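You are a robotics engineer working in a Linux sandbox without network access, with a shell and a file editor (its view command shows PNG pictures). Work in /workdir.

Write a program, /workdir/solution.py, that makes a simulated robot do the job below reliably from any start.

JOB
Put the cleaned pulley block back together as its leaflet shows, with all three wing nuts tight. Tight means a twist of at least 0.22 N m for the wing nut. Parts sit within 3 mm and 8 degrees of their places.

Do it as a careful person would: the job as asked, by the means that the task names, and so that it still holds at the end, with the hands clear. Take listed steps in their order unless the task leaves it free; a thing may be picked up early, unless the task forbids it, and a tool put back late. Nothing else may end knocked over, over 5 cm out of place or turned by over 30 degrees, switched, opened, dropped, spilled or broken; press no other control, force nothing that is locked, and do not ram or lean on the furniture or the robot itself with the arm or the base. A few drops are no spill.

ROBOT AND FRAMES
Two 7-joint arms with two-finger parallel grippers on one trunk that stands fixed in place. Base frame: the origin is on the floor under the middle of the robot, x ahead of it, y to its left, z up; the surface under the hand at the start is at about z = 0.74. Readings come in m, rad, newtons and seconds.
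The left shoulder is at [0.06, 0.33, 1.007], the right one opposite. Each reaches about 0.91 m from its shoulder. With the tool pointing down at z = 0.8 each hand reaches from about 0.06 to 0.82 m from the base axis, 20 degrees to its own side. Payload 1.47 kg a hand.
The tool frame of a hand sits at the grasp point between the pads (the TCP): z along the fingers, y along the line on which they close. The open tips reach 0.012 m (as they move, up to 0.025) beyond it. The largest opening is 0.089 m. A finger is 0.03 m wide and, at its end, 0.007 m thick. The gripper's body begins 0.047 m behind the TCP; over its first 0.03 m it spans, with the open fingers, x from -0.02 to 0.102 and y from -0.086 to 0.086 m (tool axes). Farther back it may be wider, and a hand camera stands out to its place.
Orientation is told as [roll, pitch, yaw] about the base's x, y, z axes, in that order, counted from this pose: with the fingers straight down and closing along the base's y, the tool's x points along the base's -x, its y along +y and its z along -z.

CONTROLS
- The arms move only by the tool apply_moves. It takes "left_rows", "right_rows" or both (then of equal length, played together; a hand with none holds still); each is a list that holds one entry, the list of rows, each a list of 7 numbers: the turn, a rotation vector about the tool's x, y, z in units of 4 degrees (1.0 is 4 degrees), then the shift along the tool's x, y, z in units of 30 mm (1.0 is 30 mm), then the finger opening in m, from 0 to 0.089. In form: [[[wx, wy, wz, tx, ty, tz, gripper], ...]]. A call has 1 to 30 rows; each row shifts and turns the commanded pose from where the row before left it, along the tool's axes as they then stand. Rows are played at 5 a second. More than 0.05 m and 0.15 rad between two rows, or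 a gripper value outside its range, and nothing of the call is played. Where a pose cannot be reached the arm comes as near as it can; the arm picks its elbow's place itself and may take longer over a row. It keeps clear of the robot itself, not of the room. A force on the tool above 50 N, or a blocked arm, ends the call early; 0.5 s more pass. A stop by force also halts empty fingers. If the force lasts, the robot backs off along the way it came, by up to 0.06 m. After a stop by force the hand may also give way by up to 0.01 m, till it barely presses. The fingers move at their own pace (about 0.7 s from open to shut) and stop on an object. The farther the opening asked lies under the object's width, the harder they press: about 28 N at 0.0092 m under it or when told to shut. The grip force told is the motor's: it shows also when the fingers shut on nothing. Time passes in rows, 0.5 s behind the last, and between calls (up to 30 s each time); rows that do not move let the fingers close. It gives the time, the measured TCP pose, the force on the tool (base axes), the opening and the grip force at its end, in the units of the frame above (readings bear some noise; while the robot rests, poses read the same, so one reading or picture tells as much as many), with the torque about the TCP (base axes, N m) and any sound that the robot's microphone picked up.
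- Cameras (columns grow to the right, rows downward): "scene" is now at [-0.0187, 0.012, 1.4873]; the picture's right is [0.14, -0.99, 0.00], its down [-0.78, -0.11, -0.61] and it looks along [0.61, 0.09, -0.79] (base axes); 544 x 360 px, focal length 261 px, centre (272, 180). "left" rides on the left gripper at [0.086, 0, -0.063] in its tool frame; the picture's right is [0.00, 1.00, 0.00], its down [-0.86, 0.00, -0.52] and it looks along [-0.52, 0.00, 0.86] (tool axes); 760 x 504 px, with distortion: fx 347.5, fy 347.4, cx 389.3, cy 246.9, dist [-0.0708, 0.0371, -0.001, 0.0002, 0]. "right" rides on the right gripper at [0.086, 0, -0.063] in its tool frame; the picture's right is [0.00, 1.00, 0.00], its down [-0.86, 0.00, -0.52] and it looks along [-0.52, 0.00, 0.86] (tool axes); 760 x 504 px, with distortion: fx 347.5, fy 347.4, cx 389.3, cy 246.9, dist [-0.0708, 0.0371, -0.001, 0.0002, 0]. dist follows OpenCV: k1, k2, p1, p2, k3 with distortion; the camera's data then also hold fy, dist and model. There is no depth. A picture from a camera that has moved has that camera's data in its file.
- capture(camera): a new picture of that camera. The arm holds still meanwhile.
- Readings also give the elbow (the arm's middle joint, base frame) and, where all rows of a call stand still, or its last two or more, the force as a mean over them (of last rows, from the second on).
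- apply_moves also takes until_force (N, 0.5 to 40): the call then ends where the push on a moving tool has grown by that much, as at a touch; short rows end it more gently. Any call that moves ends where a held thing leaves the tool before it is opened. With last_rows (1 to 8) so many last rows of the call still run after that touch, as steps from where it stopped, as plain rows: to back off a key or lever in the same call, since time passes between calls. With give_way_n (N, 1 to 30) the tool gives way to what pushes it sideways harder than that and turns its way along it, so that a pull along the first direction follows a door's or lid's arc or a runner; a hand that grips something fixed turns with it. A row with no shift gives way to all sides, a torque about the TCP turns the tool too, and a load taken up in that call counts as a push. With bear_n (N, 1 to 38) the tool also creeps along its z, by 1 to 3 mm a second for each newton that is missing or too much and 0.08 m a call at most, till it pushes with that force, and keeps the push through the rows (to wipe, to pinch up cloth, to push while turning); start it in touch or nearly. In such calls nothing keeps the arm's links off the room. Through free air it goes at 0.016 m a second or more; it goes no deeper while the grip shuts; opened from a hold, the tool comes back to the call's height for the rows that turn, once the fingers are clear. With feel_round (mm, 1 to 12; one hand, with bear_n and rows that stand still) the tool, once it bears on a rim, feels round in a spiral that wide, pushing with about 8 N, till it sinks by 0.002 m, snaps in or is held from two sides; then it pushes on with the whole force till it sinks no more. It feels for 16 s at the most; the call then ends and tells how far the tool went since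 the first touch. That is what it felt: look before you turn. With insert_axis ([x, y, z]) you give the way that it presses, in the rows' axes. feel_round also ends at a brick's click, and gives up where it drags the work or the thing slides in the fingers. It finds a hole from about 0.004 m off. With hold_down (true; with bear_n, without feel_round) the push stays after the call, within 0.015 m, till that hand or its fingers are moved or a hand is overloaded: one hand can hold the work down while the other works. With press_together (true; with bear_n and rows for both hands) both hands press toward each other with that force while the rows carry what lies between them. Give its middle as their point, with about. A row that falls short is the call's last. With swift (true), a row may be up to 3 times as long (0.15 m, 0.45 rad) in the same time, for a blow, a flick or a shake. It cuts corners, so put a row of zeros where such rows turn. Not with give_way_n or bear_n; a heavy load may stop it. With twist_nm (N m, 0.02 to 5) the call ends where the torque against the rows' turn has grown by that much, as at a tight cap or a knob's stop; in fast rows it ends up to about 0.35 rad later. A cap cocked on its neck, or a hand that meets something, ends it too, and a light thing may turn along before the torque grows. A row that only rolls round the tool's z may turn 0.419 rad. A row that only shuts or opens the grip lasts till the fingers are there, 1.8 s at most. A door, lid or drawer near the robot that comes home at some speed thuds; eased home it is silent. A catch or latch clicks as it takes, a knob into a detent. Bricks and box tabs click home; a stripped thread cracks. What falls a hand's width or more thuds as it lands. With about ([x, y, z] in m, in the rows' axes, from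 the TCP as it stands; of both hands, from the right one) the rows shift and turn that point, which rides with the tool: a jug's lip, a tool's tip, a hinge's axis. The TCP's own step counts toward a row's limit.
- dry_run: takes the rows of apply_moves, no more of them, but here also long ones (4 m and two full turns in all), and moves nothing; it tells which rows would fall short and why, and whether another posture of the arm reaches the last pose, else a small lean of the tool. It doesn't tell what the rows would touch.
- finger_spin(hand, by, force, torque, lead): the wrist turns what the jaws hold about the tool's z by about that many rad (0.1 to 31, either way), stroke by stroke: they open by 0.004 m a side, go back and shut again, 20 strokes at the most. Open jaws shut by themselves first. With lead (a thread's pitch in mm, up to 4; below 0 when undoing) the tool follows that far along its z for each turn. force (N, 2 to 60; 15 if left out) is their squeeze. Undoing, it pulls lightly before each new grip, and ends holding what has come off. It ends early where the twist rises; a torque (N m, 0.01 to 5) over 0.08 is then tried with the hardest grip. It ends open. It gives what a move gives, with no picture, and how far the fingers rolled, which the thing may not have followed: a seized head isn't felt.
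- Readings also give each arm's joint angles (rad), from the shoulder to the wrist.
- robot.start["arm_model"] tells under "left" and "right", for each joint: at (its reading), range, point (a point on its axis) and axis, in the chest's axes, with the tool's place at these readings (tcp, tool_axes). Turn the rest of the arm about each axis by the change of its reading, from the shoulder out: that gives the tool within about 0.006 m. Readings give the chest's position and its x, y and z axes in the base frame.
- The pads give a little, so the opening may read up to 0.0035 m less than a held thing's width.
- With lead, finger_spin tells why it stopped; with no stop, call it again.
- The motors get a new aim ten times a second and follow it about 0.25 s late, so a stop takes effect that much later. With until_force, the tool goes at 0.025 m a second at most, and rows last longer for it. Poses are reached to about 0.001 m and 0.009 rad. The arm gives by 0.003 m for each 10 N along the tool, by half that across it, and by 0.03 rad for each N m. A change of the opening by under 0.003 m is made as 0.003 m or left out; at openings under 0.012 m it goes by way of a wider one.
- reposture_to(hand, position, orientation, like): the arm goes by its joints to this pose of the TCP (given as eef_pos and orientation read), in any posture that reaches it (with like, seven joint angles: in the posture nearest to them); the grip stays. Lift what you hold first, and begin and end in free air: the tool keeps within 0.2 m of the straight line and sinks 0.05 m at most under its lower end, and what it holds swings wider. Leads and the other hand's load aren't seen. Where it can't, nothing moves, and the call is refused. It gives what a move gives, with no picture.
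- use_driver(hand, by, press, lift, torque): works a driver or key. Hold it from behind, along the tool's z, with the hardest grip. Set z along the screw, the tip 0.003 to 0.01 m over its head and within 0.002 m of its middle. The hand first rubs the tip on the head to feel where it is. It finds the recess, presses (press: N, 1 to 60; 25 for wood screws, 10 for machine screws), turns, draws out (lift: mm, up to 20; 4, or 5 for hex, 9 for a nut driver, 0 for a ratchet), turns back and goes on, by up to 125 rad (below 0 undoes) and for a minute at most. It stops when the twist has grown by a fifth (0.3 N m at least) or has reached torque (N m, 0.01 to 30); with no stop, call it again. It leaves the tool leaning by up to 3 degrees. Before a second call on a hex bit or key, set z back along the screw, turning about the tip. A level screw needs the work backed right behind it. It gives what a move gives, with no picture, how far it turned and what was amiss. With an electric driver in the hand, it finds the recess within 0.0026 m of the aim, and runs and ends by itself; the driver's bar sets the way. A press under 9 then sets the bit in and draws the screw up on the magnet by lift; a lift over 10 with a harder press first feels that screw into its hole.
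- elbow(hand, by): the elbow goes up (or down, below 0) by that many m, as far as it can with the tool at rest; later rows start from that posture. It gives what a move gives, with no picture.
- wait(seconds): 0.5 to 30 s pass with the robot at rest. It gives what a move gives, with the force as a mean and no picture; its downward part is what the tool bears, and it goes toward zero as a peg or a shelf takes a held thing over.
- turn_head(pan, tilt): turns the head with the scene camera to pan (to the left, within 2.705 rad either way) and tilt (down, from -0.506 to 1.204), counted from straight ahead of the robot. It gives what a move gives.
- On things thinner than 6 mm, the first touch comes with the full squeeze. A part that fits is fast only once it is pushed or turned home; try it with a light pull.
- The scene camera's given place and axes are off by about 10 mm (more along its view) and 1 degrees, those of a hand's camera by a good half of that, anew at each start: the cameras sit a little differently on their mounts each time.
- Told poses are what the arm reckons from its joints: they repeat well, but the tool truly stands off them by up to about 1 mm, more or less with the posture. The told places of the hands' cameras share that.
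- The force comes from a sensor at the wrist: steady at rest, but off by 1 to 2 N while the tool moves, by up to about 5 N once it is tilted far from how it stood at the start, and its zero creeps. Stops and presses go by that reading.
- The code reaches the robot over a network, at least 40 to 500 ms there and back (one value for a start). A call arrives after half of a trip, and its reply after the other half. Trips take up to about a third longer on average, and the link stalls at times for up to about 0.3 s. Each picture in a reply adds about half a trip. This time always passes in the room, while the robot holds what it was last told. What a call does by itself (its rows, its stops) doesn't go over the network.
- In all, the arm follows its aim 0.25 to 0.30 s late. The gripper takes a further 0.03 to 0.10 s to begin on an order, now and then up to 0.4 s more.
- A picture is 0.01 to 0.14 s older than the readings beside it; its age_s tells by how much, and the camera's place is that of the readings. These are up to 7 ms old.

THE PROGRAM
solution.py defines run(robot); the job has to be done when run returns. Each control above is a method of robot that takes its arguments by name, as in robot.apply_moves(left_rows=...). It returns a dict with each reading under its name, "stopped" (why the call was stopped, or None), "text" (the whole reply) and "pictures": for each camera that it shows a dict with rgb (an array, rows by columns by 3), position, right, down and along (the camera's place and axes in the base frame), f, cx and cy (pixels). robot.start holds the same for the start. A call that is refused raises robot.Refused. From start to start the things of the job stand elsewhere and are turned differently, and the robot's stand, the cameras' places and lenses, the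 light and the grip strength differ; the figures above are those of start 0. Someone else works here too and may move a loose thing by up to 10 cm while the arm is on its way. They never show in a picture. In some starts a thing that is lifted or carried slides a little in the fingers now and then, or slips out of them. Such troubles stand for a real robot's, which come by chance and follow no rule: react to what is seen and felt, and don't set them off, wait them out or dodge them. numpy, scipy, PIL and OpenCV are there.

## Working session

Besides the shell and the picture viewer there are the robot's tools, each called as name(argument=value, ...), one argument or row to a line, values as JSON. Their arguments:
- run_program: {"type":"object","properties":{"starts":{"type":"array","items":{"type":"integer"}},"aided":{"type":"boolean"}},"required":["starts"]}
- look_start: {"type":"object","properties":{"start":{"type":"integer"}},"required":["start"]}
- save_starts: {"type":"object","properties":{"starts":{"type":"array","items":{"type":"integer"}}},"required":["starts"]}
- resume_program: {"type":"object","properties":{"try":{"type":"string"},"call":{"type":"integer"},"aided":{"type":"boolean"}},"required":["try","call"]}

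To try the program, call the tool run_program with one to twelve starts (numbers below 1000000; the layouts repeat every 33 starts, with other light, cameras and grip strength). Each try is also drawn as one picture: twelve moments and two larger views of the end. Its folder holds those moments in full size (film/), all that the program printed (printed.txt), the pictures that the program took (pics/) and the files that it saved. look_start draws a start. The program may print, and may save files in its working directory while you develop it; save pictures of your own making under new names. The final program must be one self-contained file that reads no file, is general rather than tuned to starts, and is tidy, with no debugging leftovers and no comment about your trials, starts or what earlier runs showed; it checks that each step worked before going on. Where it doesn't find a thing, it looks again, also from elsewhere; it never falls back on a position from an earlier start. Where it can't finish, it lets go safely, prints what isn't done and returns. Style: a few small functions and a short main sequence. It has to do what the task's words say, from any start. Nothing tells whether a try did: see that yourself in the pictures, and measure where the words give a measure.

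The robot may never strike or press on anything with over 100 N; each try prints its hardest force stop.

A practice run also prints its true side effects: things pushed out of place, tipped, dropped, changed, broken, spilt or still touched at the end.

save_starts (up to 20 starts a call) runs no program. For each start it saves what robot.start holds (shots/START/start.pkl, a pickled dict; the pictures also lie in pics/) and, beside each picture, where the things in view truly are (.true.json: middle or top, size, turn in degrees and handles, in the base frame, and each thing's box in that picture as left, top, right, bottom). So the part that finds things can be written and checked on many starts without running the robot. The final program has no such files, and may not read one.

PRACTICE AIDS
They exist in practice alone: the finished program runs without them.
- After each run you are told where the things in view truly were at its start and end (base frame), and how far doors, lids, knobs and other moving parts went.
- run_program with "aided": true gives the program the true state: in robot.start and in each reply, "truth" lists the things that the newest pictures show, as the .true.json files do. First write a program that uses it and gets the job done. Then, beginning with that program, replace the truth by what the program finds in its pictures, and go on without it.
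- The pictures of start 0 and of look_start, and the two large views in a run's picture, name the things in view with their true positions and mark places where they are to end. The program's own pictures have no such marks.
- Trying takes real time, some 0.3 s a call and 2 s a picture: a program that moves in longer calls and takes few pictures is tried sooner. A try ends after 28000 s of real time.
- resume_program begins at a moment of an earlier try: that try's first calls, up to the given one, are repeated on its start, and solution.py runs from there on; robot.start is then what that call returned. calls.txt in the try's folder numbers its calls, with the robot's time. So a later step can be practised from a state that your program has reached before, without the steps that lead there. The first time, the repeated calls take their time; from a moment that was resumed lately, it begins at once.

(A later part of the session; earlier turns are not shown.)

```bash
cd /workdir; ls -R runs/004_start0 | head -60; head -70 runs/004_start0/printed.txt; cat runs/004_start0/calls.txt
```

```text
runs/004_start0:
calls.txt
film
film.png
pics
printed.txt
solution.py

runs/004_start0/film:
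00_0s.png
01_0s.png
02_5s.png
03_5s.png
04_5s.png
05_5s.png
06_12s.png
07_12s.png
08_12s.png
09_12s.png
10_13s.png
11_13s.png

runs/004_start0/pics:
000_left.json
000_left.png
000_right.json
000_right.png
000_scene.json
000_scene.png
002_left.json
002_left.png
005_left.json
005_left.png
007_left.json
007_left.png
009_left.json
009_left.png
012_left.json
012_left.png
/workdir/runs/004_start0 ['.link', 'solution.py', 'printed.txt', 'pics'] ['Refused', 'start']
want [0.62, 0.14, 0.98] [ 0.         -0.52359878  0.        ]
time_s: 2.1
left_eef_pos: [0.6196, 0.1399, 0.9806]
left_orientation: [0.003, -0.526, -0.002]
left_force: [0.2, -0.1, 0.0]
left_moment: [0.01, 0.0, 0.0]
left_grip_width: 0.0888
left_grip_force: 0.0
left_joint angles: [0.92, 0.126, -0.572, 2.068, -0.251, 0.489, -2.581]
left_elbow: [0.1308, 0.283, 1.292]
right_eef_pos: [0.4284, -0.1747, 1.0704]
right_orientation: [-0.002, 0.0, 0.0]
right_force: [0.1, 0.1, 0.1]
right_moment: [-0.01, 0.01, 0.0]
right_grip_width: 0.0888
right_grip_force: 0.0
right_joint angles: [1.461, -0.454, -0.85, 2.009, -0.339, 1.45, -2.436]
right_elbow: [0.089, -0.431, 1.2859]
left joints allow a turn about the tool's z of: [0.524, -6.283]
chest position: [0.0, 0.0002, 1.007]
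chest axes: [[1.0, 0.0, 0.0], [0.0, 1.0, -0.0001], [0.0, 0.0001, 1.0]]
head pan, tilt: [0.143, 0.911]
['stopped', 'text', 'time_s', 'left_eef_pos', 'left_orientation', 'left_force', 'left_moment', 'left_grip_width', 'left_grip_force', 'left_joint angles', 'left_elbow', 'right_eef_pos', 'right_orientation', 'right_force', 'right_moment', 'right_grip_width', 'right_grip_force', 'right_joint angles', 'right_elbow', "left joints allow a turn about the tool's z of", 'chest position', 'chest axes', 'head pan, tilt', 'truth', 'pictures'] []
taken ['stopped', 'text', 'taken', 'truth', 'pictures']
want [0.72, 0.24, 0.96] [ 0.         -0.61086524  0.        ]
time_s: 5.1
left_eef_pos: [0.7204, 0.2387, 0.9597]
left_orientation: [-0.004, -0.609, 0.005]
left_force: [0.6, 0.0, -0.1]
left_moment: [0.0, 0.06, -0.01]
left_grip_width: 0.0888
left_grip_force: 0.0
left_joint angles: [0.489, 0.354, -0.363, 1.892, 0.061, 0.314, -3.007]
left_elbow: [0.199, 0.277, 1.2651]
right_eef_pos: [0.4285, -0.1748, 1.0704]
right_orientation: [-0.002, 0.0, 0.0]
right_force: [0.1, 0.0, 0.0]
right_moment: [0.01, 0.02, 0.01]
right_grip_width: 0.0888
right_grip_force: 0.2
right_joint angles: [1.461, -0.452, -0.85, 2.009, -0.339, 1.452, -2.436]
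right_elbow: [0.089, -0.431, 1.2859]
left joints allow a turn about the tool's z of: [0.698, -6.283]
chest position: [0.0, 0.0001, 1.007]
chest axes: [[1.0, 0.0, 0.0], [0.0, 1.0, 0.0], [0.0, 0.0, 1.0]]
head pan, tilt: [0.143, 0.911]
['stopped', 'text', 'time_s', 'left_eef_pos', 'left_orientation', 'left_force', 'left_moment', 'left_grip_width', 'left_grip_force', 'left_joint angles', 'left_elbow', 'right_eef_pos', 'right_orientation', 'right_force', 'right_moment', 'right_grip_width', 'right_grip_force', 'right_joint angles', 'right_elbow', "left joints allow a turn about the tool's z of", 'chest position', 'chest axes', 'head pan, tilt', 'truth', 'pictures'] []
want [0.72, 0.05, 0.96] [ 0.         -0.61086524  0.        ]
time_s: 7.5
left_eef_pos: [0.7195, 0.051, 0.9598]
left_orientation: [0.0, -0.609, -0.002]
left_force: [0.2, 0.5, -0.1]
left_moment: [-0.06, -0.01, -0.01]
left_grip_width: 0.0888
left_grip_force: 0.0
left_joint angles: [0.768, 0.545, -0.396, 1.6, -0.138, 0.485, -2.559]
left_elbow: [0.2128, 0.2108, 1.2329]
right_eef_pos: [0.4284, -0.1747, 1.0704]
right_orientation: [-0.002, 0.0, 0.0]
right_force: [0.2, 0.1, 0.0]
right_moment: [0.0, 0.03, 0.0]
right_grip_width: 0.0888
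right_grip_force: 0.1
right_joint angles: [1.461, -0.452, -0.85, 2.009, -0.339, 1.452, -2.436]
right_elbow: [0.089, -0.431, 1.2859]
left joints allow a turn about the tool's z of: [0.698, -6.283]
chest position: [0.0, 0.0002, 1.007]
chest axes: [[1.0, 0.0, 0.0], [0.0, 1.0, -0.0001], [0.0, 0.0001, 1.0]]
head pan, tilt: [0.143, 0.911]
1 2.1 s apply_moves
2 2.5 s capture
3 5.1 s apply_moves
4 5.4 s capture
5 7.5 s apply_moves
6 7.8 s capture
7 9.6 s apply_moves
8 9.9 s capture
9 12.1 s apply_moves
10 12.4 s capture
```

```bash
cd /workdir; cat > rect.py <<'E'
import cv2,json,numpy as np
def load(f):
    j=json.load(open(f+'.json'));j={k:(np.array(v) if isinstance(v,list) else v) for k,v in j.items()}
    j['bgr']=cv2.imread(f+'.png');return j
for n in ('002','005','007','009','012'):
    im=cv2.imread(f'runs/004_start0/pics/{n}_left.png')
    cv2.imwrite(f'v/leaf{n}.png',cv2.resize(im[::-1,::-1],None,fx=2,fy=2,interpolation=cv2.INTER_CUBIC))
E
python3 rect.py
```

```text
(no output)
```

View /workdir/v/leaf002.png

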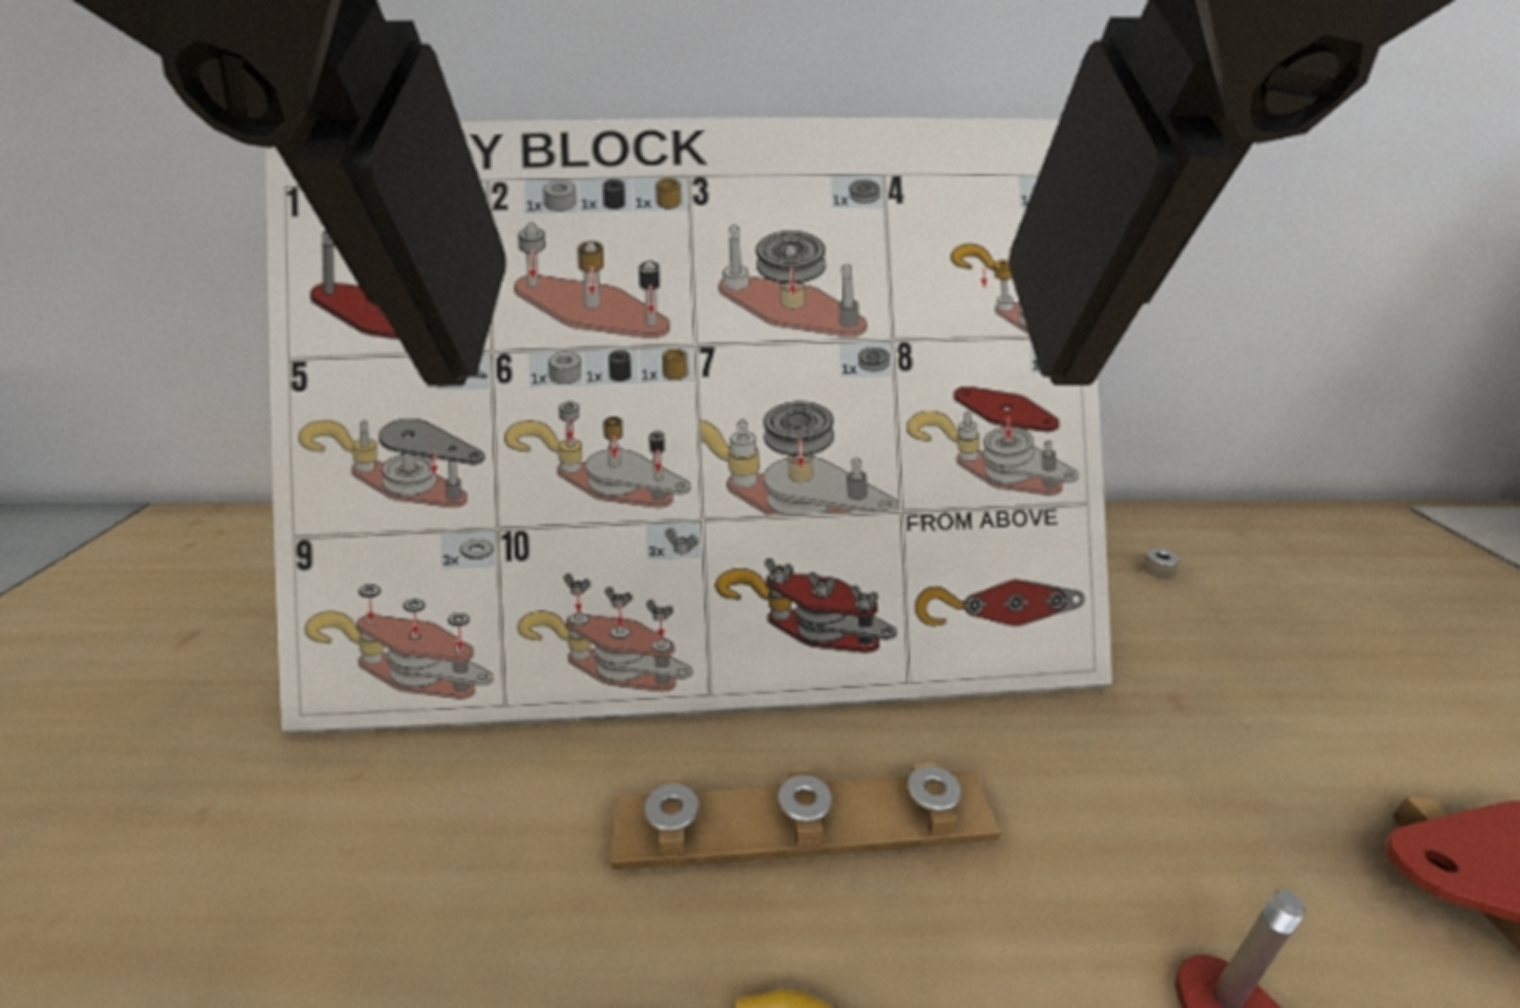

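View /workdir/v/leaf005.png

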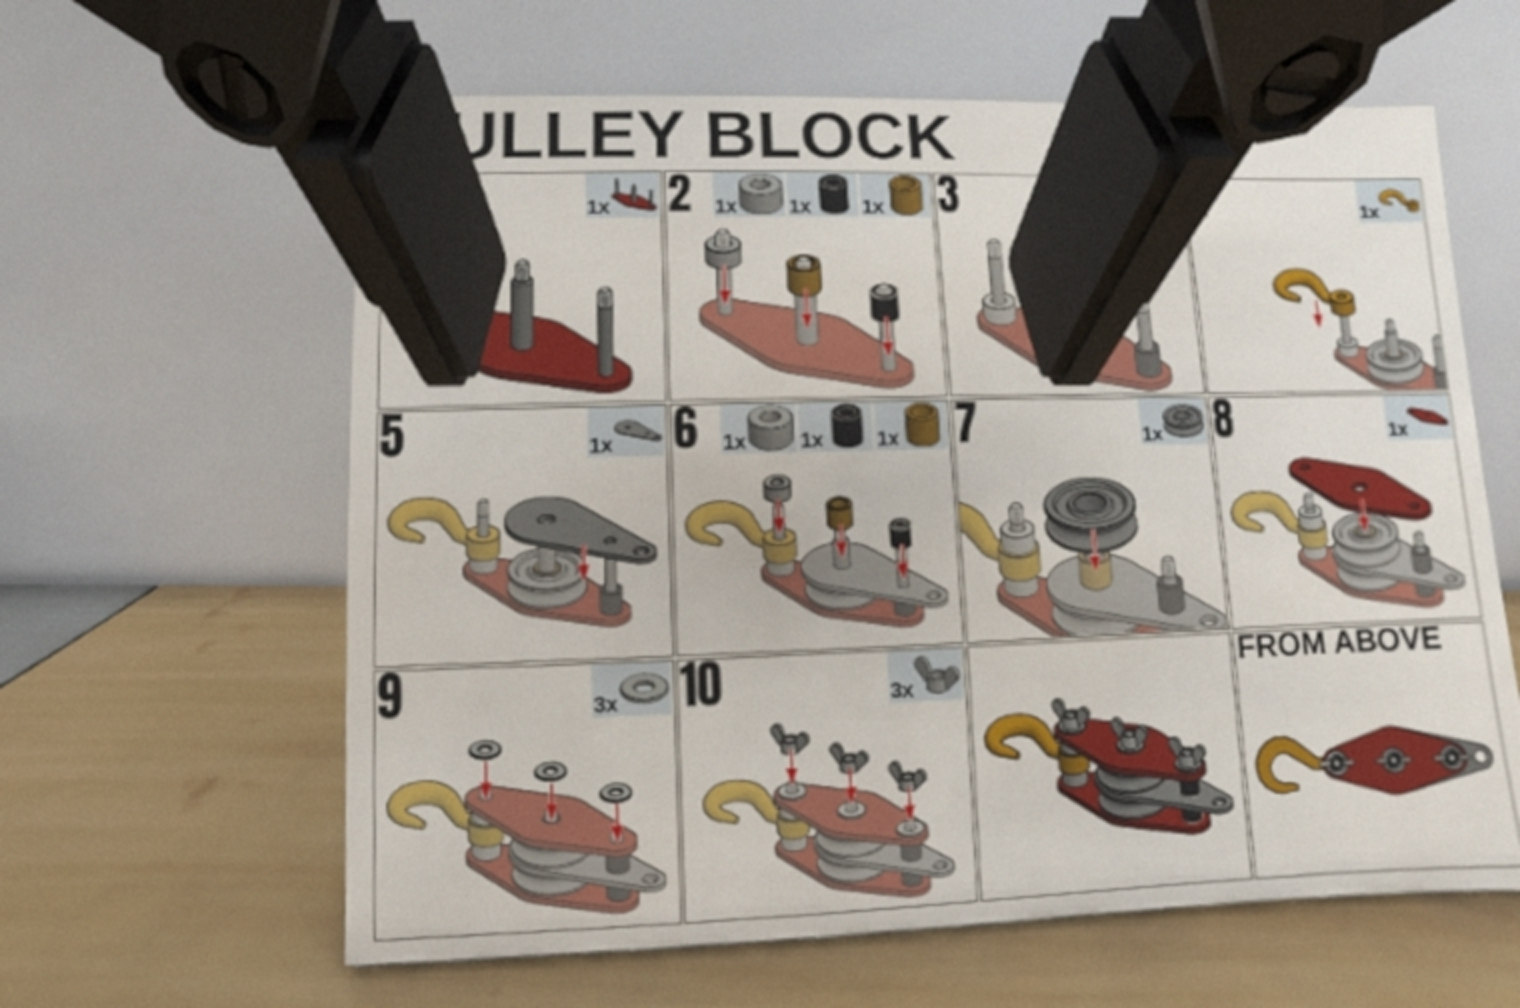

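View /workdir/v/leaf009.png

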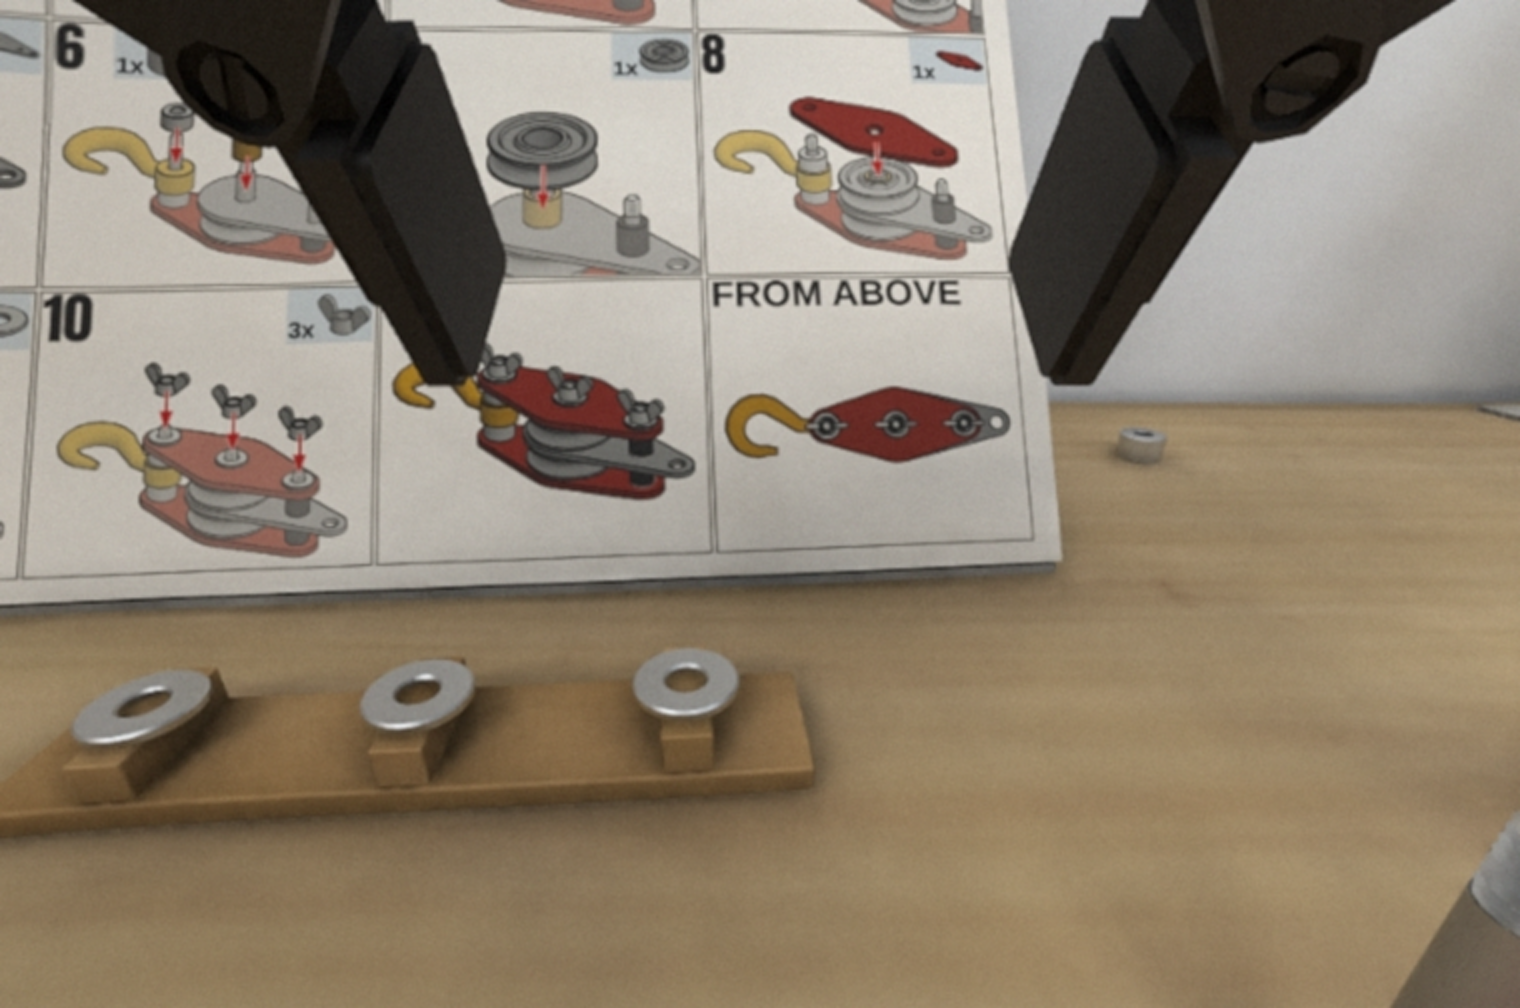

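```bash
cd /workdir; df -h . | tail -1; cat > tab2.py <<'E'
import json,pickle,numpy as np,collections
for s in range(33):
    th={}
    for c in ('scene','left','right'):
        for t in json.load(open(f'shots/{s}/pics/000_{c}.true.json'))['things']:
            th[(t['name'],tuple(t['centre']))]=t
    out=[]
    for t in th.values():
        x,y,_=t['centre'];d=np.hypot(x-.06,abs(y)-.33)
        if d>0.68: out.append(f"{t['name'].split()[-2]} {t['name'].split()[-1]} ({x},{y}) {d:.3f}")
    P=np.array([t['centre'][:2] for t in th.values() if 'washer' not in t['name']]);D=np.linalg.norm(P[:,None]-P[None],axis=2)+np.eye(len(P))
    print(s,'mind %.3f'%D.min(),'; '.join(out))
E
python3 tab2.py
cat > dev.py <<'E'
import numpy as np, os, pickle, cv2
from scipy.spatial.transform import Rotation as Rot
R0=np.diag([-1.,1,-1])
def pose(r,h): return np.array(r[h+'_eef_pos']), Rot.from_euler('xyz',r[h+'_orientation']).as_matrix()@R0
def ori(roll,pitch,yaw): return Rot.from_euler('xyz',[roll,pitch,yaw],degrees=True).as_matrix()@R0
def rows_to(p,R,p1,R1,g,step=0.04,turn=0.14):
    rv=Rot.from_matrix(R.T@R1).as_rotvec()
    n=int(max(1,np.ceil(np.linalg.norm(p1-p)/step),np.ceil(np.linalg.norm(rv)/turn)))
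    rows=[];dR=Rot.from_rotvec(rv/n).as_matrix()
    for i in range(n):
        rows.append([*(rv/n/np.radians(4)),*(R.T@(p1-p)/n/0.03),g]);R=R@dR
    return [[float(x) for x in r] for r in rows]
class Dev:
    def __init__(s,robot):
        s.robot=robot;s.r=robot.start;s.shots=[];s.log=open('log.txt','w')
    def go(s,h,p1,R1,g=0.089,still=0,step=0.04,**kw):
        p,R=pose(s.r,h)
        rows=rows_to(p,R,np.array(p1,float),R1,g,step)+[[0,0,0,0,0,0,g]]*still
        while rows:
            s.r=s.robot.apply_moves(**{h+'_rows':[rows[:30]]},**kw);rows=rows[30:]
        p,R=pose(s.r,h)
        s.say('go',h,np.round(p1,4),'err',np.round((p-p1)*1e3,1),np.round(Rot.from_matrix(R@R1.T).as_rotvec()*1e3),'F',s.r[h+'_force'],'M',s.r[h+'_moment'],'w',s.r[h+'_grip_width'],s.r[h+'_grip_force'],'q',s.r[h+'_joint angles'],s.r['stopped'],s.r['time_s'])
        return s.r
    def say(s,*a): print(*a,file=s.log,flush=True)
    def snap(s,h,tag=''):
        c=s.robot.capture(camera=h);pic=dict(c['pictures'][h]);pic['png']=cv2.imencode('.png',pic.pop('rgb')[...,::-1])[1]
        pic.update(tag=tag,hand=h,read={k:v for k,v in s.r.items() if k not in('pictures','truth')},truth=c.get('truth'))
        s.shots.append(pic);pickle.dump(s.shots,open('shots.pkl','wb'));return pic
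E
cat > solution.py <<'E'
import sys; sys.path.insert(0,'/workdir')
from dev import *
def run(robot):
    d=Dev(robot)
    print(robot.start['truth'] if isinstance(robot.start['truth'],str) else str(robot.start['truth'])[:600])
    def view(h,xy,yaw,z,ahead=0.03,tag=''):
        R=ori(0,0,yaw); p=np.array([*xy,z])+R@np.array([-0.086+ahead,0,0])
        d.go(h,p,R,still=2); d.snap(h,tag)
    d.go('right',[0.35,-0.45,1.0],ori(0,0,0))
    d.go('left',[0.5,0.0,0.9],ori(0,0,0))
    for yaw in (0,-45,-90,-135,-170): view('left',(0.574,-0.028),yaw,0.85,0.04,'plate')
    d.go('left',[0.5,0.0,0.9],ori(0,0,-90))
    view('left',(0.604,0.15),-45,0.80,0.03,'hook')
    view('left',(0.484,0.167),-45,0.79,0.03,'nut')
    view('left',(0.484,0.167),-100,0.79,0.05,'nut')
    view('left',(0.474,0.067),-100,0.82,0.03,'sheave')
    d.go('left',[0.45,0.0,0.86],ori(0,0,-90))
    view('left',(0.408,-0.012),-90,0.79,0.03,'collar')
    d.go('left',[0.45,0.0,0.86],ori(0,0,-90))
    view('left',(0.343,0.203),-45,0.79,0.03,'spacer')
    view('left',(0.584,0.25),-45,0.79,0.03,'bush')
    view('left',(0.7,0.118),-45,0.80,0.07,'washer')
    d.go('left',[0.35,0.45,1.0],ori(0,0,0))
    view('right',(0.576,-0.183),0,0.84,0.03,'mid')
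    view('right',(0.667,-0.174),0,0.84,0.03,'cover')
E
```

```text
/dev/vda        252G  1.5G   80G   2% /
0 mind 0.064 silver collar (0.891,-0.135) 0.854; wide washer (0.705,0.063) 0.698
1 mind 0.064 cover plate (0.737,-0.127) 0.707
2 mind 0.042 silver collar (0.741,0.269) 0.684; cover plate (0.769,-0.161) 0.729; wide washer (0.734,0.163) 0.694; wide washer (0.71,0.114) 0.685
3 mind 0.041 wide washer (0.711,0.063) 0.704; wide washer (0.723,0.009) 0.737
4 mind 0.045 cover plate (0.784,-0.273) 0.726; wide washer (0.742,0.107) 0.718; wide washer (0.757,0.054) 0.750; wide washer (0.772,0.001) 0.784
5 mind 0.054 cover plate (0.726,-0.13) 0.695
6 mind 0.067 silver collar (0.748,0.294) 0.689; cover plate (0.739,-0.082) 0.723
7 mind 0.078 cover plate (0.821,-0.216) 0.769; wide washer (0.699,0.09) 0.683; wide washer (0.69,0.036) 0.695; wide washer (0.682,-0.019) 0.695
8 mind 0.059 silver collar (0.794,-0.09) 0.772; cover plate (0.711,-0.079) 0.698
9 mind 0.054 middle plate (0.734,-0.121) 0.706; cover plate (0.825,-0.128) 0.791; wide washer (0.685,0.054) 0.683
10 mind 0.066 brass bush (0.738,0.138) 0.705; cover plate (0.755,-0.311) 0.695; wide washer (0.669,0.02) 0.683
11 mind 0.063 brass bush (0.754,0.374) 0.695; cover plate (0.725,-0.082) 0.710; wide washer (0.739,0.243) 0.685
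12 mind 0.049 cover plate (0.745,-0.067) 0.734
13 mind 0.062 yellow hook (0.763,-0.102) 0.739; cover plate (0.769,-0.248) 0.714; wide washer (0.737,0.124) 0.708; wide washer (0.732,0.069) 0.721; wide washer (0.726,0.014) 0.737
14 mind 0.046 silver collar (0.743,0.137) 0.710; cover plate (0.796,-0.138) 0.761
15 mind 0.039 brass bush (0.761,0.331) 0.701; brass bush (0.738,0.252) 0.682; cover plate (0.763,-0.052) 0.756; wide washer (0.723,0.119) 0.696; wide washer (0.727,0.064) 0.718; wing nut (0.794,0.179) 0.749
16 mind 0.038 wide washer (0.727,0.173) 0.685; wide washer (0.723,0.118) 0.696; wide washer (0.72,0.063) 0.712
17 mind 0.050 
18 mind 0.058 cover plate (0.775,-0.282) 0.717; wide washer (0.689,0.029) 0.697; wide washer (0.69,-0.026) 0.700
19 mind 0.075 brass bush (0.751,0.144) 0.716; cover plate (0.726,-0.148) 0.690; wing nut (0.672,-0.009) 0.691
20 mind 0.070 silver collar (0.681,0.023) 0.693; cover plate (0.774,-0.198) 0.726
21 mind 0.054 black spacer (0.73,0.049) 0.727; brass bush (0.751,0.388) 0.693; middle plate (0.715,-0.091) 0.697; cover plate (0.805,-0.078) 0.786; wide washer (0.735,0.24) 0.681; wide washer (0.735,0.185) 0.690; wide washer (0.735,0.13) 0.704
22 mind 0.071 brass bush (0.795,0.134) 0.761; black spacer (0.722,-0.033) 0.726; middle plate (0.746,-0.164) 0.706; cover plate (0.834,-0.139) 0.797; wide washer (0.735,0.19) 0.689; wide washer (0.735,0.135) 0.703; wide washer (0.735,0.08) 0.720
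23 mind 0.076 cover plate (0.795,-0.203) 0.746; wide washer (0.717,0.065) 0.708; wide washer (0.716,0.011) 0.729; wide washer (0.714,-0.044) 0.714
24 mind 0.091 brass bush (0.735,0.431) 0.683; silver collar (0.852,-0.106) 0.823; brass bush (0.742,0.238) 0.688; black spacer (0.746,0.14) 0.712; silver collar (0.719,-0.056) 0.714; cover plate (0.768,-0.181) 0.724; wide washer (0.699,0.09) 0.683; wide washer (0.702,0.035) 0.707
25 mind 0.088 grooved sheave (0.742,0.381) 0.684; black spacer (0.765,0.264) 0.708; silver collar (0.807,-0.161) 0.766; yellow hook (0.748,0.52) 0.714; wide washer (0.739,0.208) 0.690; wide washer (0.738,0.153) 0.701; wide washer (0.737,0.098) 0.716
26 mind 0.084 black spacer (0.692,0.03) 0.700; silver collar (0.825,-0.083) 0.804; cover plate (0.756,-0.199) 0.708
27 mind 0.081 silver collar (0.75,-0.005) 0.763; cover plate (0.752,-0.228) 0.699; wing nut (0.795,-0.126) 0.763
28 mind 0.090 
29 mind 0.069 silver collar (0.862,-0.083) 0.839; brass bush (0.754,0.044) 0.751; middle plate (0.705,-0.079) 0.692; cover plate (0.795,-0.067) 0.781; wide washer (0.738,0.211) 0.688; wide washer (0.744,0.157) 0.706
30 mind 0.078 silver collar (0.711,-0.117) 0.685; cover plate (0.775,-0.245) 0.720
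31 mind 0.064 silver collar (0.885,-0.078) 0.863; cover plate (0.765,-0.14) 0.730
32 mind 0.059 
```

run_program(
  starts=[0],
  aided=true,
)

```text
start 0: the program ran to its end; ended at 52 s after 36 calls; force stops 0; side effects: none; picture: runs/005_start0/film.png
truly, at the start (base frame, m): red pinned cheek plate middle [0.574, -0.028, 0.77], turned -172.0 degrees; grooved sheave middle [0.493, 0.456, 0.748], turned -153.0 degrees; brass bush middle [0.572, 0.35, 0.749], turned -41.0 degrees; tall black spacer middle [0.343, 0.203, 0.749], turned -127.0 degrees; short silver collar middle [0.891, -0.135, 0.746], turned 176.0 degrees; grooved sheave middle [0.474, 0.067, 0.748], turned 86.0 degrees; brass bush middle [0.584, 0.25, 0.749], turned -171.0 degrees; tall black spacer middle [0.551, 0.115, 0.749], turned -68.0 degrees; short silver collar middle [0.408, -0.012, 0.746], turned -39.0 degrees; yellow hook middle [0.604, 0.15, 0.748], turned 93.0 degrees; grey middle plate middle [0.576, -0.183, 0.756], turned -93.0 degrees; red cover plate middle [0.667, -0.174, 0.756], turned -93.0 degrees; wide washer middle [0.696, 0.172, 0.756], turned -85.0 degrees; wide washer middle [0.7, 0.118, 0.756], turned -85.0 degrees; wide washer middle [0.705, 0.063, 0.756], turned -85.0 degrees; wing nut middle [0.484, 0.167, 0.749], turned 167.0 degrees
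truly, at the end (base frame, m): red pinned cheek plate middle [0.574, -0.028, 0.77], turned -172.0 degrees; grooved sheave middle [0.493, 0.456, 0.748], turned -153.0 degrees; brass bush middle [0.572, 0.35, 0.749], turned -41.0 degrees; tall black spacer middle [0.343, 0.203, 0.749], turned -127.0 degrees; short silver collar middle [0.891, -0.135, 0.746], turned 176.0 degrees; grooved sheave middle [0.474, 0.067, 0.748], turned 86.0 degrees; brass bush middle [0.584, 0.25, 0.749], turned -171.0 degrees; tall black spacer middle [0.551, 0.115, 0.749], turned -68.0 degrees; short silver collar middle [0.408, -0.012, 0.746], turned -39.0 degrees; yellow hook middle [0.604, 0.15, 0.748], turned 93.0 degrees; grey middle plate middle [0.576, -0.183, 0.756], turned -93.0 degrees; red cover plate middle [0.667, -0.174, 0.756], turned -93.0 degrees; wide washer middle [0.696, 0.172, 0.756], turned -85.0 degrees; wide washer middle [0.7, 0.118, 0.756], turned -85.0 degrees; wide washer middle [0.705, 0.063, 0.756], turned -85.0 degrees; batten rest middle [0.622, -0.172, 0.747], turned -93.0 degrees
[{'name': 'red pinned cheek plate', 'centre': [0.574, -0.028, 0.77], 'size': [0.138, 0.06, 0.06], 'yaw': -172.0, 'tilt': 0, 'foot_top_z': [0.74, 0.8]}, {'name': 'grooved sheave', 'centre': [0.493, 0.456, 0.748], 'size': [0.056, 0.056, 0.017], 'yaw': -153.0, 'tilt': 0, 'foot_top_z': [0.74, 0.757]}, {'name': 'brass bush', 'centre': [0.572, 0.35, 0.749], 'size': [0.019, 0.019, 0.018], 'yaw': -41.0, 'tilt': 0, 'foot_top_z': [0.74, 0.758]}, {'name': 'tall black spacer', 'centre': [0.343, 0.203, 0.749], 'size': [0.016, 0.016, 0.018], 'yaw': -127.0, 'tilt': 0, 'foot_top_z': [0.74, 0.758]}, {'name': '
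```

```bash
cd /workdir; cut -c1-230 runs/005_start0/log.txt; cat > sheet.py <<'E'
import pickle,cv2,numpy as np,sys
def load(run):
    S=pickle.load(open(f'/workdir/runs/{run}/shots.pkl','rb'))
    for s in S: s['rgb']=cv2.imdecode(s['png'],1)[...,::-1].copy()
    return S
def sheet(ims,cols,out):
    ims=list(ims)
    while len(ims)%cols: ims.append(np.zeros_like(ims[0]))
    cv2.imwrite(out,np.vstack([np.hstack(ims[i:i+cols]) for i in range(0,len(ims),cols)])[...,::-1])
E
python3 -c "
from sheet import *
S=load('005_start0')
sheet([s['rgb'] for s in S[:4]],2,'v/a.png')
sheet([cv2.resize(s['rgb'][0:300,220:560],None,fx=1.5,fy=1.5,interpolation=cv2.INTER_CUBIC) for s in S[5:13]],3,'v/b.png')
sheet([s['rgb'] for s in S[13:]],2,'v/c.png')
"
```

```text
go right [ 0.35 -0.45  1.  ] err [-0.7 -0.1 -0.2] [ 2. -2.  2.] F [0.1, 0.1, 0.0] M [-0.01, 0.03, -0.01] w 0.0888 0.0 q [0.922, -1.101, -0.874, 2.389, -0.754, 1.628, -2.775] None 2.4
go left [0.5 0.  0.9] err [0.2 0.3 0.4] [0. 0. 2.] F [-0.2, 0.1, -0.1] M [-0.02, -0.03, 0.0] w 0.0888 0.0 q [1.025, 0.356, -0.429, 1.812, 0.173, 1.009, -2.615] None 5.4
go left [ 0.62  -0.028  0.85 ] err [-0.3 -0.4  0.1] [0. 0. 2.] F [0.0, 0.1, 0.2] M [-0.02, -0.01, 0.01] w 0.0888 0.0 q [0.806, 0.829, -0.375, 1.215, 0.3, 1.15, -2.719] None 7.6
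go left [ 0.6065 -0.0605  0.85  ] err [-0.  -0.2 -0.2] [-0. -3. -4.] F [0.0, -0.3, 0.4] M [0.04, 0.0, -0.01] w 0.0888 0.2 q [0.248, 0.93, 0.648, 1.145, -0.541, 1.227, -3.06] None 11.4
go left [ 0.574 -0.074  0.85 ] err [19.9  7.9 -0.5] [  0.   0. 513.] F [0.2, 0.4, 0.3] M [-0.07, 0.03, 0.01] w 0.0888 0.0 q [0.003, 1.51, 1.749, 1.133, -1.59, 1.758, -3.058] None 14.3
go left [ 0.5415 -0.0605  0.85  ] err [53.7 -3.9 -0.6] [   0.    0. 1298.] F [0.1, 0.4, 0.0] M [-0.07, 0.0, 0.0] w 0.0888 0.2 q [0.002, 1.51, 1.747, 1.133, -1.588, 1.756, -3.061] None 16.7
go left [ 0.5287 -0.036   0.85  ] err [ 66.4 -28.6  -0.6] [   0.    0. 1909.] F [0.5, 0.4, 0.1] M [-0.08, 0.06, 0.0] w 0.0888 0.0 q [0.002, 1.51, 1.747, 1.133, -1.588, 1.756, -3.061] None 18.2
go left [0.5 0.  0.9] err [ 92.6 -63.2 -49.5] [  0.   0. 505.] F [0.3, 0.1, 0.2] M [-0.01, 0.03, 0.0] w 0.0888 0.0 q [-0.01, 1.508, 1.749, 1.155, -1.585, 1.758, -3.061] None 19.8
go left [0.6436 0.1104 0.8   ] err [0.4 0.1 0.5] [-1. -4. -2.] F [0.0, -0.3, -0.2] M [0.05, 0.0, 0.0] w 0.0888 0.1 q [-0.454, 1.613, 1.723, 1.436, -1.635, 1.712, -2.953] None 22.0
go left [0.5236 0.1274 0.79  ] err [-0.7 -0.7  0. ] [-2. -2. -2.] F [0.6, 0.1, 0.0] M [-0.02, 0.08, 0.0] w 0.0888 0.1 q [-0.749, 1.674, 1.705, 1.986, -1.614, 1.733, -2.702] None 24.6
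go left [0.4777 0.1315 0.79  ] err [25.8 -1.  -0.5] [  3.   2. 569.] F [0.2, 0.2, 0.0] M [-0.05, 0.02, 0.0] w 0.0888 0.0 q [-0.777, 1.752, 1.742, 2.056, -1.651, 1.808, -3.063] None 26.8
go left [0.4643 0.0119 0.82  ] err [ 38.  115.5 -29.3] [  5.   3. 562.] F [0.2, 0.4, 0.2] M [-0.07, 0.01, 0.0] w 0.0888 0.0 q [-0.787, 1.599, 1.663, 2.054, -1.55, 1.67, -3.06] None 28.3
go left [0.45 0.   0.86] err [ 50.3 123.7 -67.3] [  3.   3. 377.] F [0.3, -0.2, -0.3] M [0.03, 0.05, -0.01] w 0.0888 0.1 q [-0.78, 1.595, 1.667, 2.054, -1.546, 1.672, -3.061] None 29.9
go left [ 0.408 -0.068  0.79 ] err [12.7 26.3 -0.8] [ 2. -2. 58.] F [0.0, 0.0, 0.1] M [-0.02, -0.01, 0.0] w 0.0888 0.2 q [-0.339, 1.559, 1.637, 1.934, -1.538, 1.628, -3.058] None 32.1
go left [0.45 0.   0.86] err [-27.5 -40.1 -68.7] [ 2. -2. 60.] F [-0.1, 0.3, 0.1] M [-0.06, -0.02, 0.01] w 0.0888 0.0 q [-0.342, 1.555, 1.639, 1.932, -1.534, 1.63, -3.061] None 33.6
go left [0.3826 0.1634 0.79  ] err [-0.6  0.4  0.3] [ 8. -1. -2.] F [-0.3, 0.2, 0.2] M [-0.03, -0.05, -0.01] w 0.0888 0.1 q [-1.075, 1.606, 1.674, 2.501, -1.511, 1.669, -2.503] None 36.1
go left [0.6236 0.2104 0.79  ] err [-0.2  0.6 -1. ] [-1.  5. -2.] F [0.1, 0.4, -0.2] M [-0.08, 0.0, 0.0] w 0.0888 0.0 q [-0.761, 1.578, 1.648, 1.674, -1.564, 1.651, -3.016] None 39.3
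go left [0.7113 0.1067 0.8   ] err [-35.8  42.   -4.2] [-2.  1.  5.] F [-0.2, 0.3, -0.1] M [-0.05, -0.03, 0.0] w 0.0888 0.2 q [-0.468, 1.569, 1.665, 1.332, -1.59, 1.662, -3.06] None 41.4
go left [0.35 0.45 1.  ] err [-1.1  0.6 -1.3] [ 0. -2.  0.] F [0.4, 0.1, 0.0] M [-0.01, 0.05, 0.0] w 0.0888 0.1 q [-1.773, 1.593, 2.32, 2.328, -1.021, 2.107, -2.442] None 45.4
go right [ 0.632 -0.183  0.84 ] err [ 0.4  0.6 -0.1] [-2. -0.  2.] F [0.0, -0.1, -0.2] M [0.02, 0.01, -0.01] w 0.0888 0.1 q [2.566, -0.922, -2.004, 1.621, -0.89, 1.197, -2.379] None 48.8
go right [ 0.723 -0.174  0.84 ] err [ 0.6 -0.9  0.6] [-2.  0.  0.] F [0.0, 0.0, -0.1] M [0.01, 0.0, 0.0] w 0.0888 0.0 q [2.878, -1.141, -2.103, 1.038, -0.923, 1.384, -2.548] None 51.2
```

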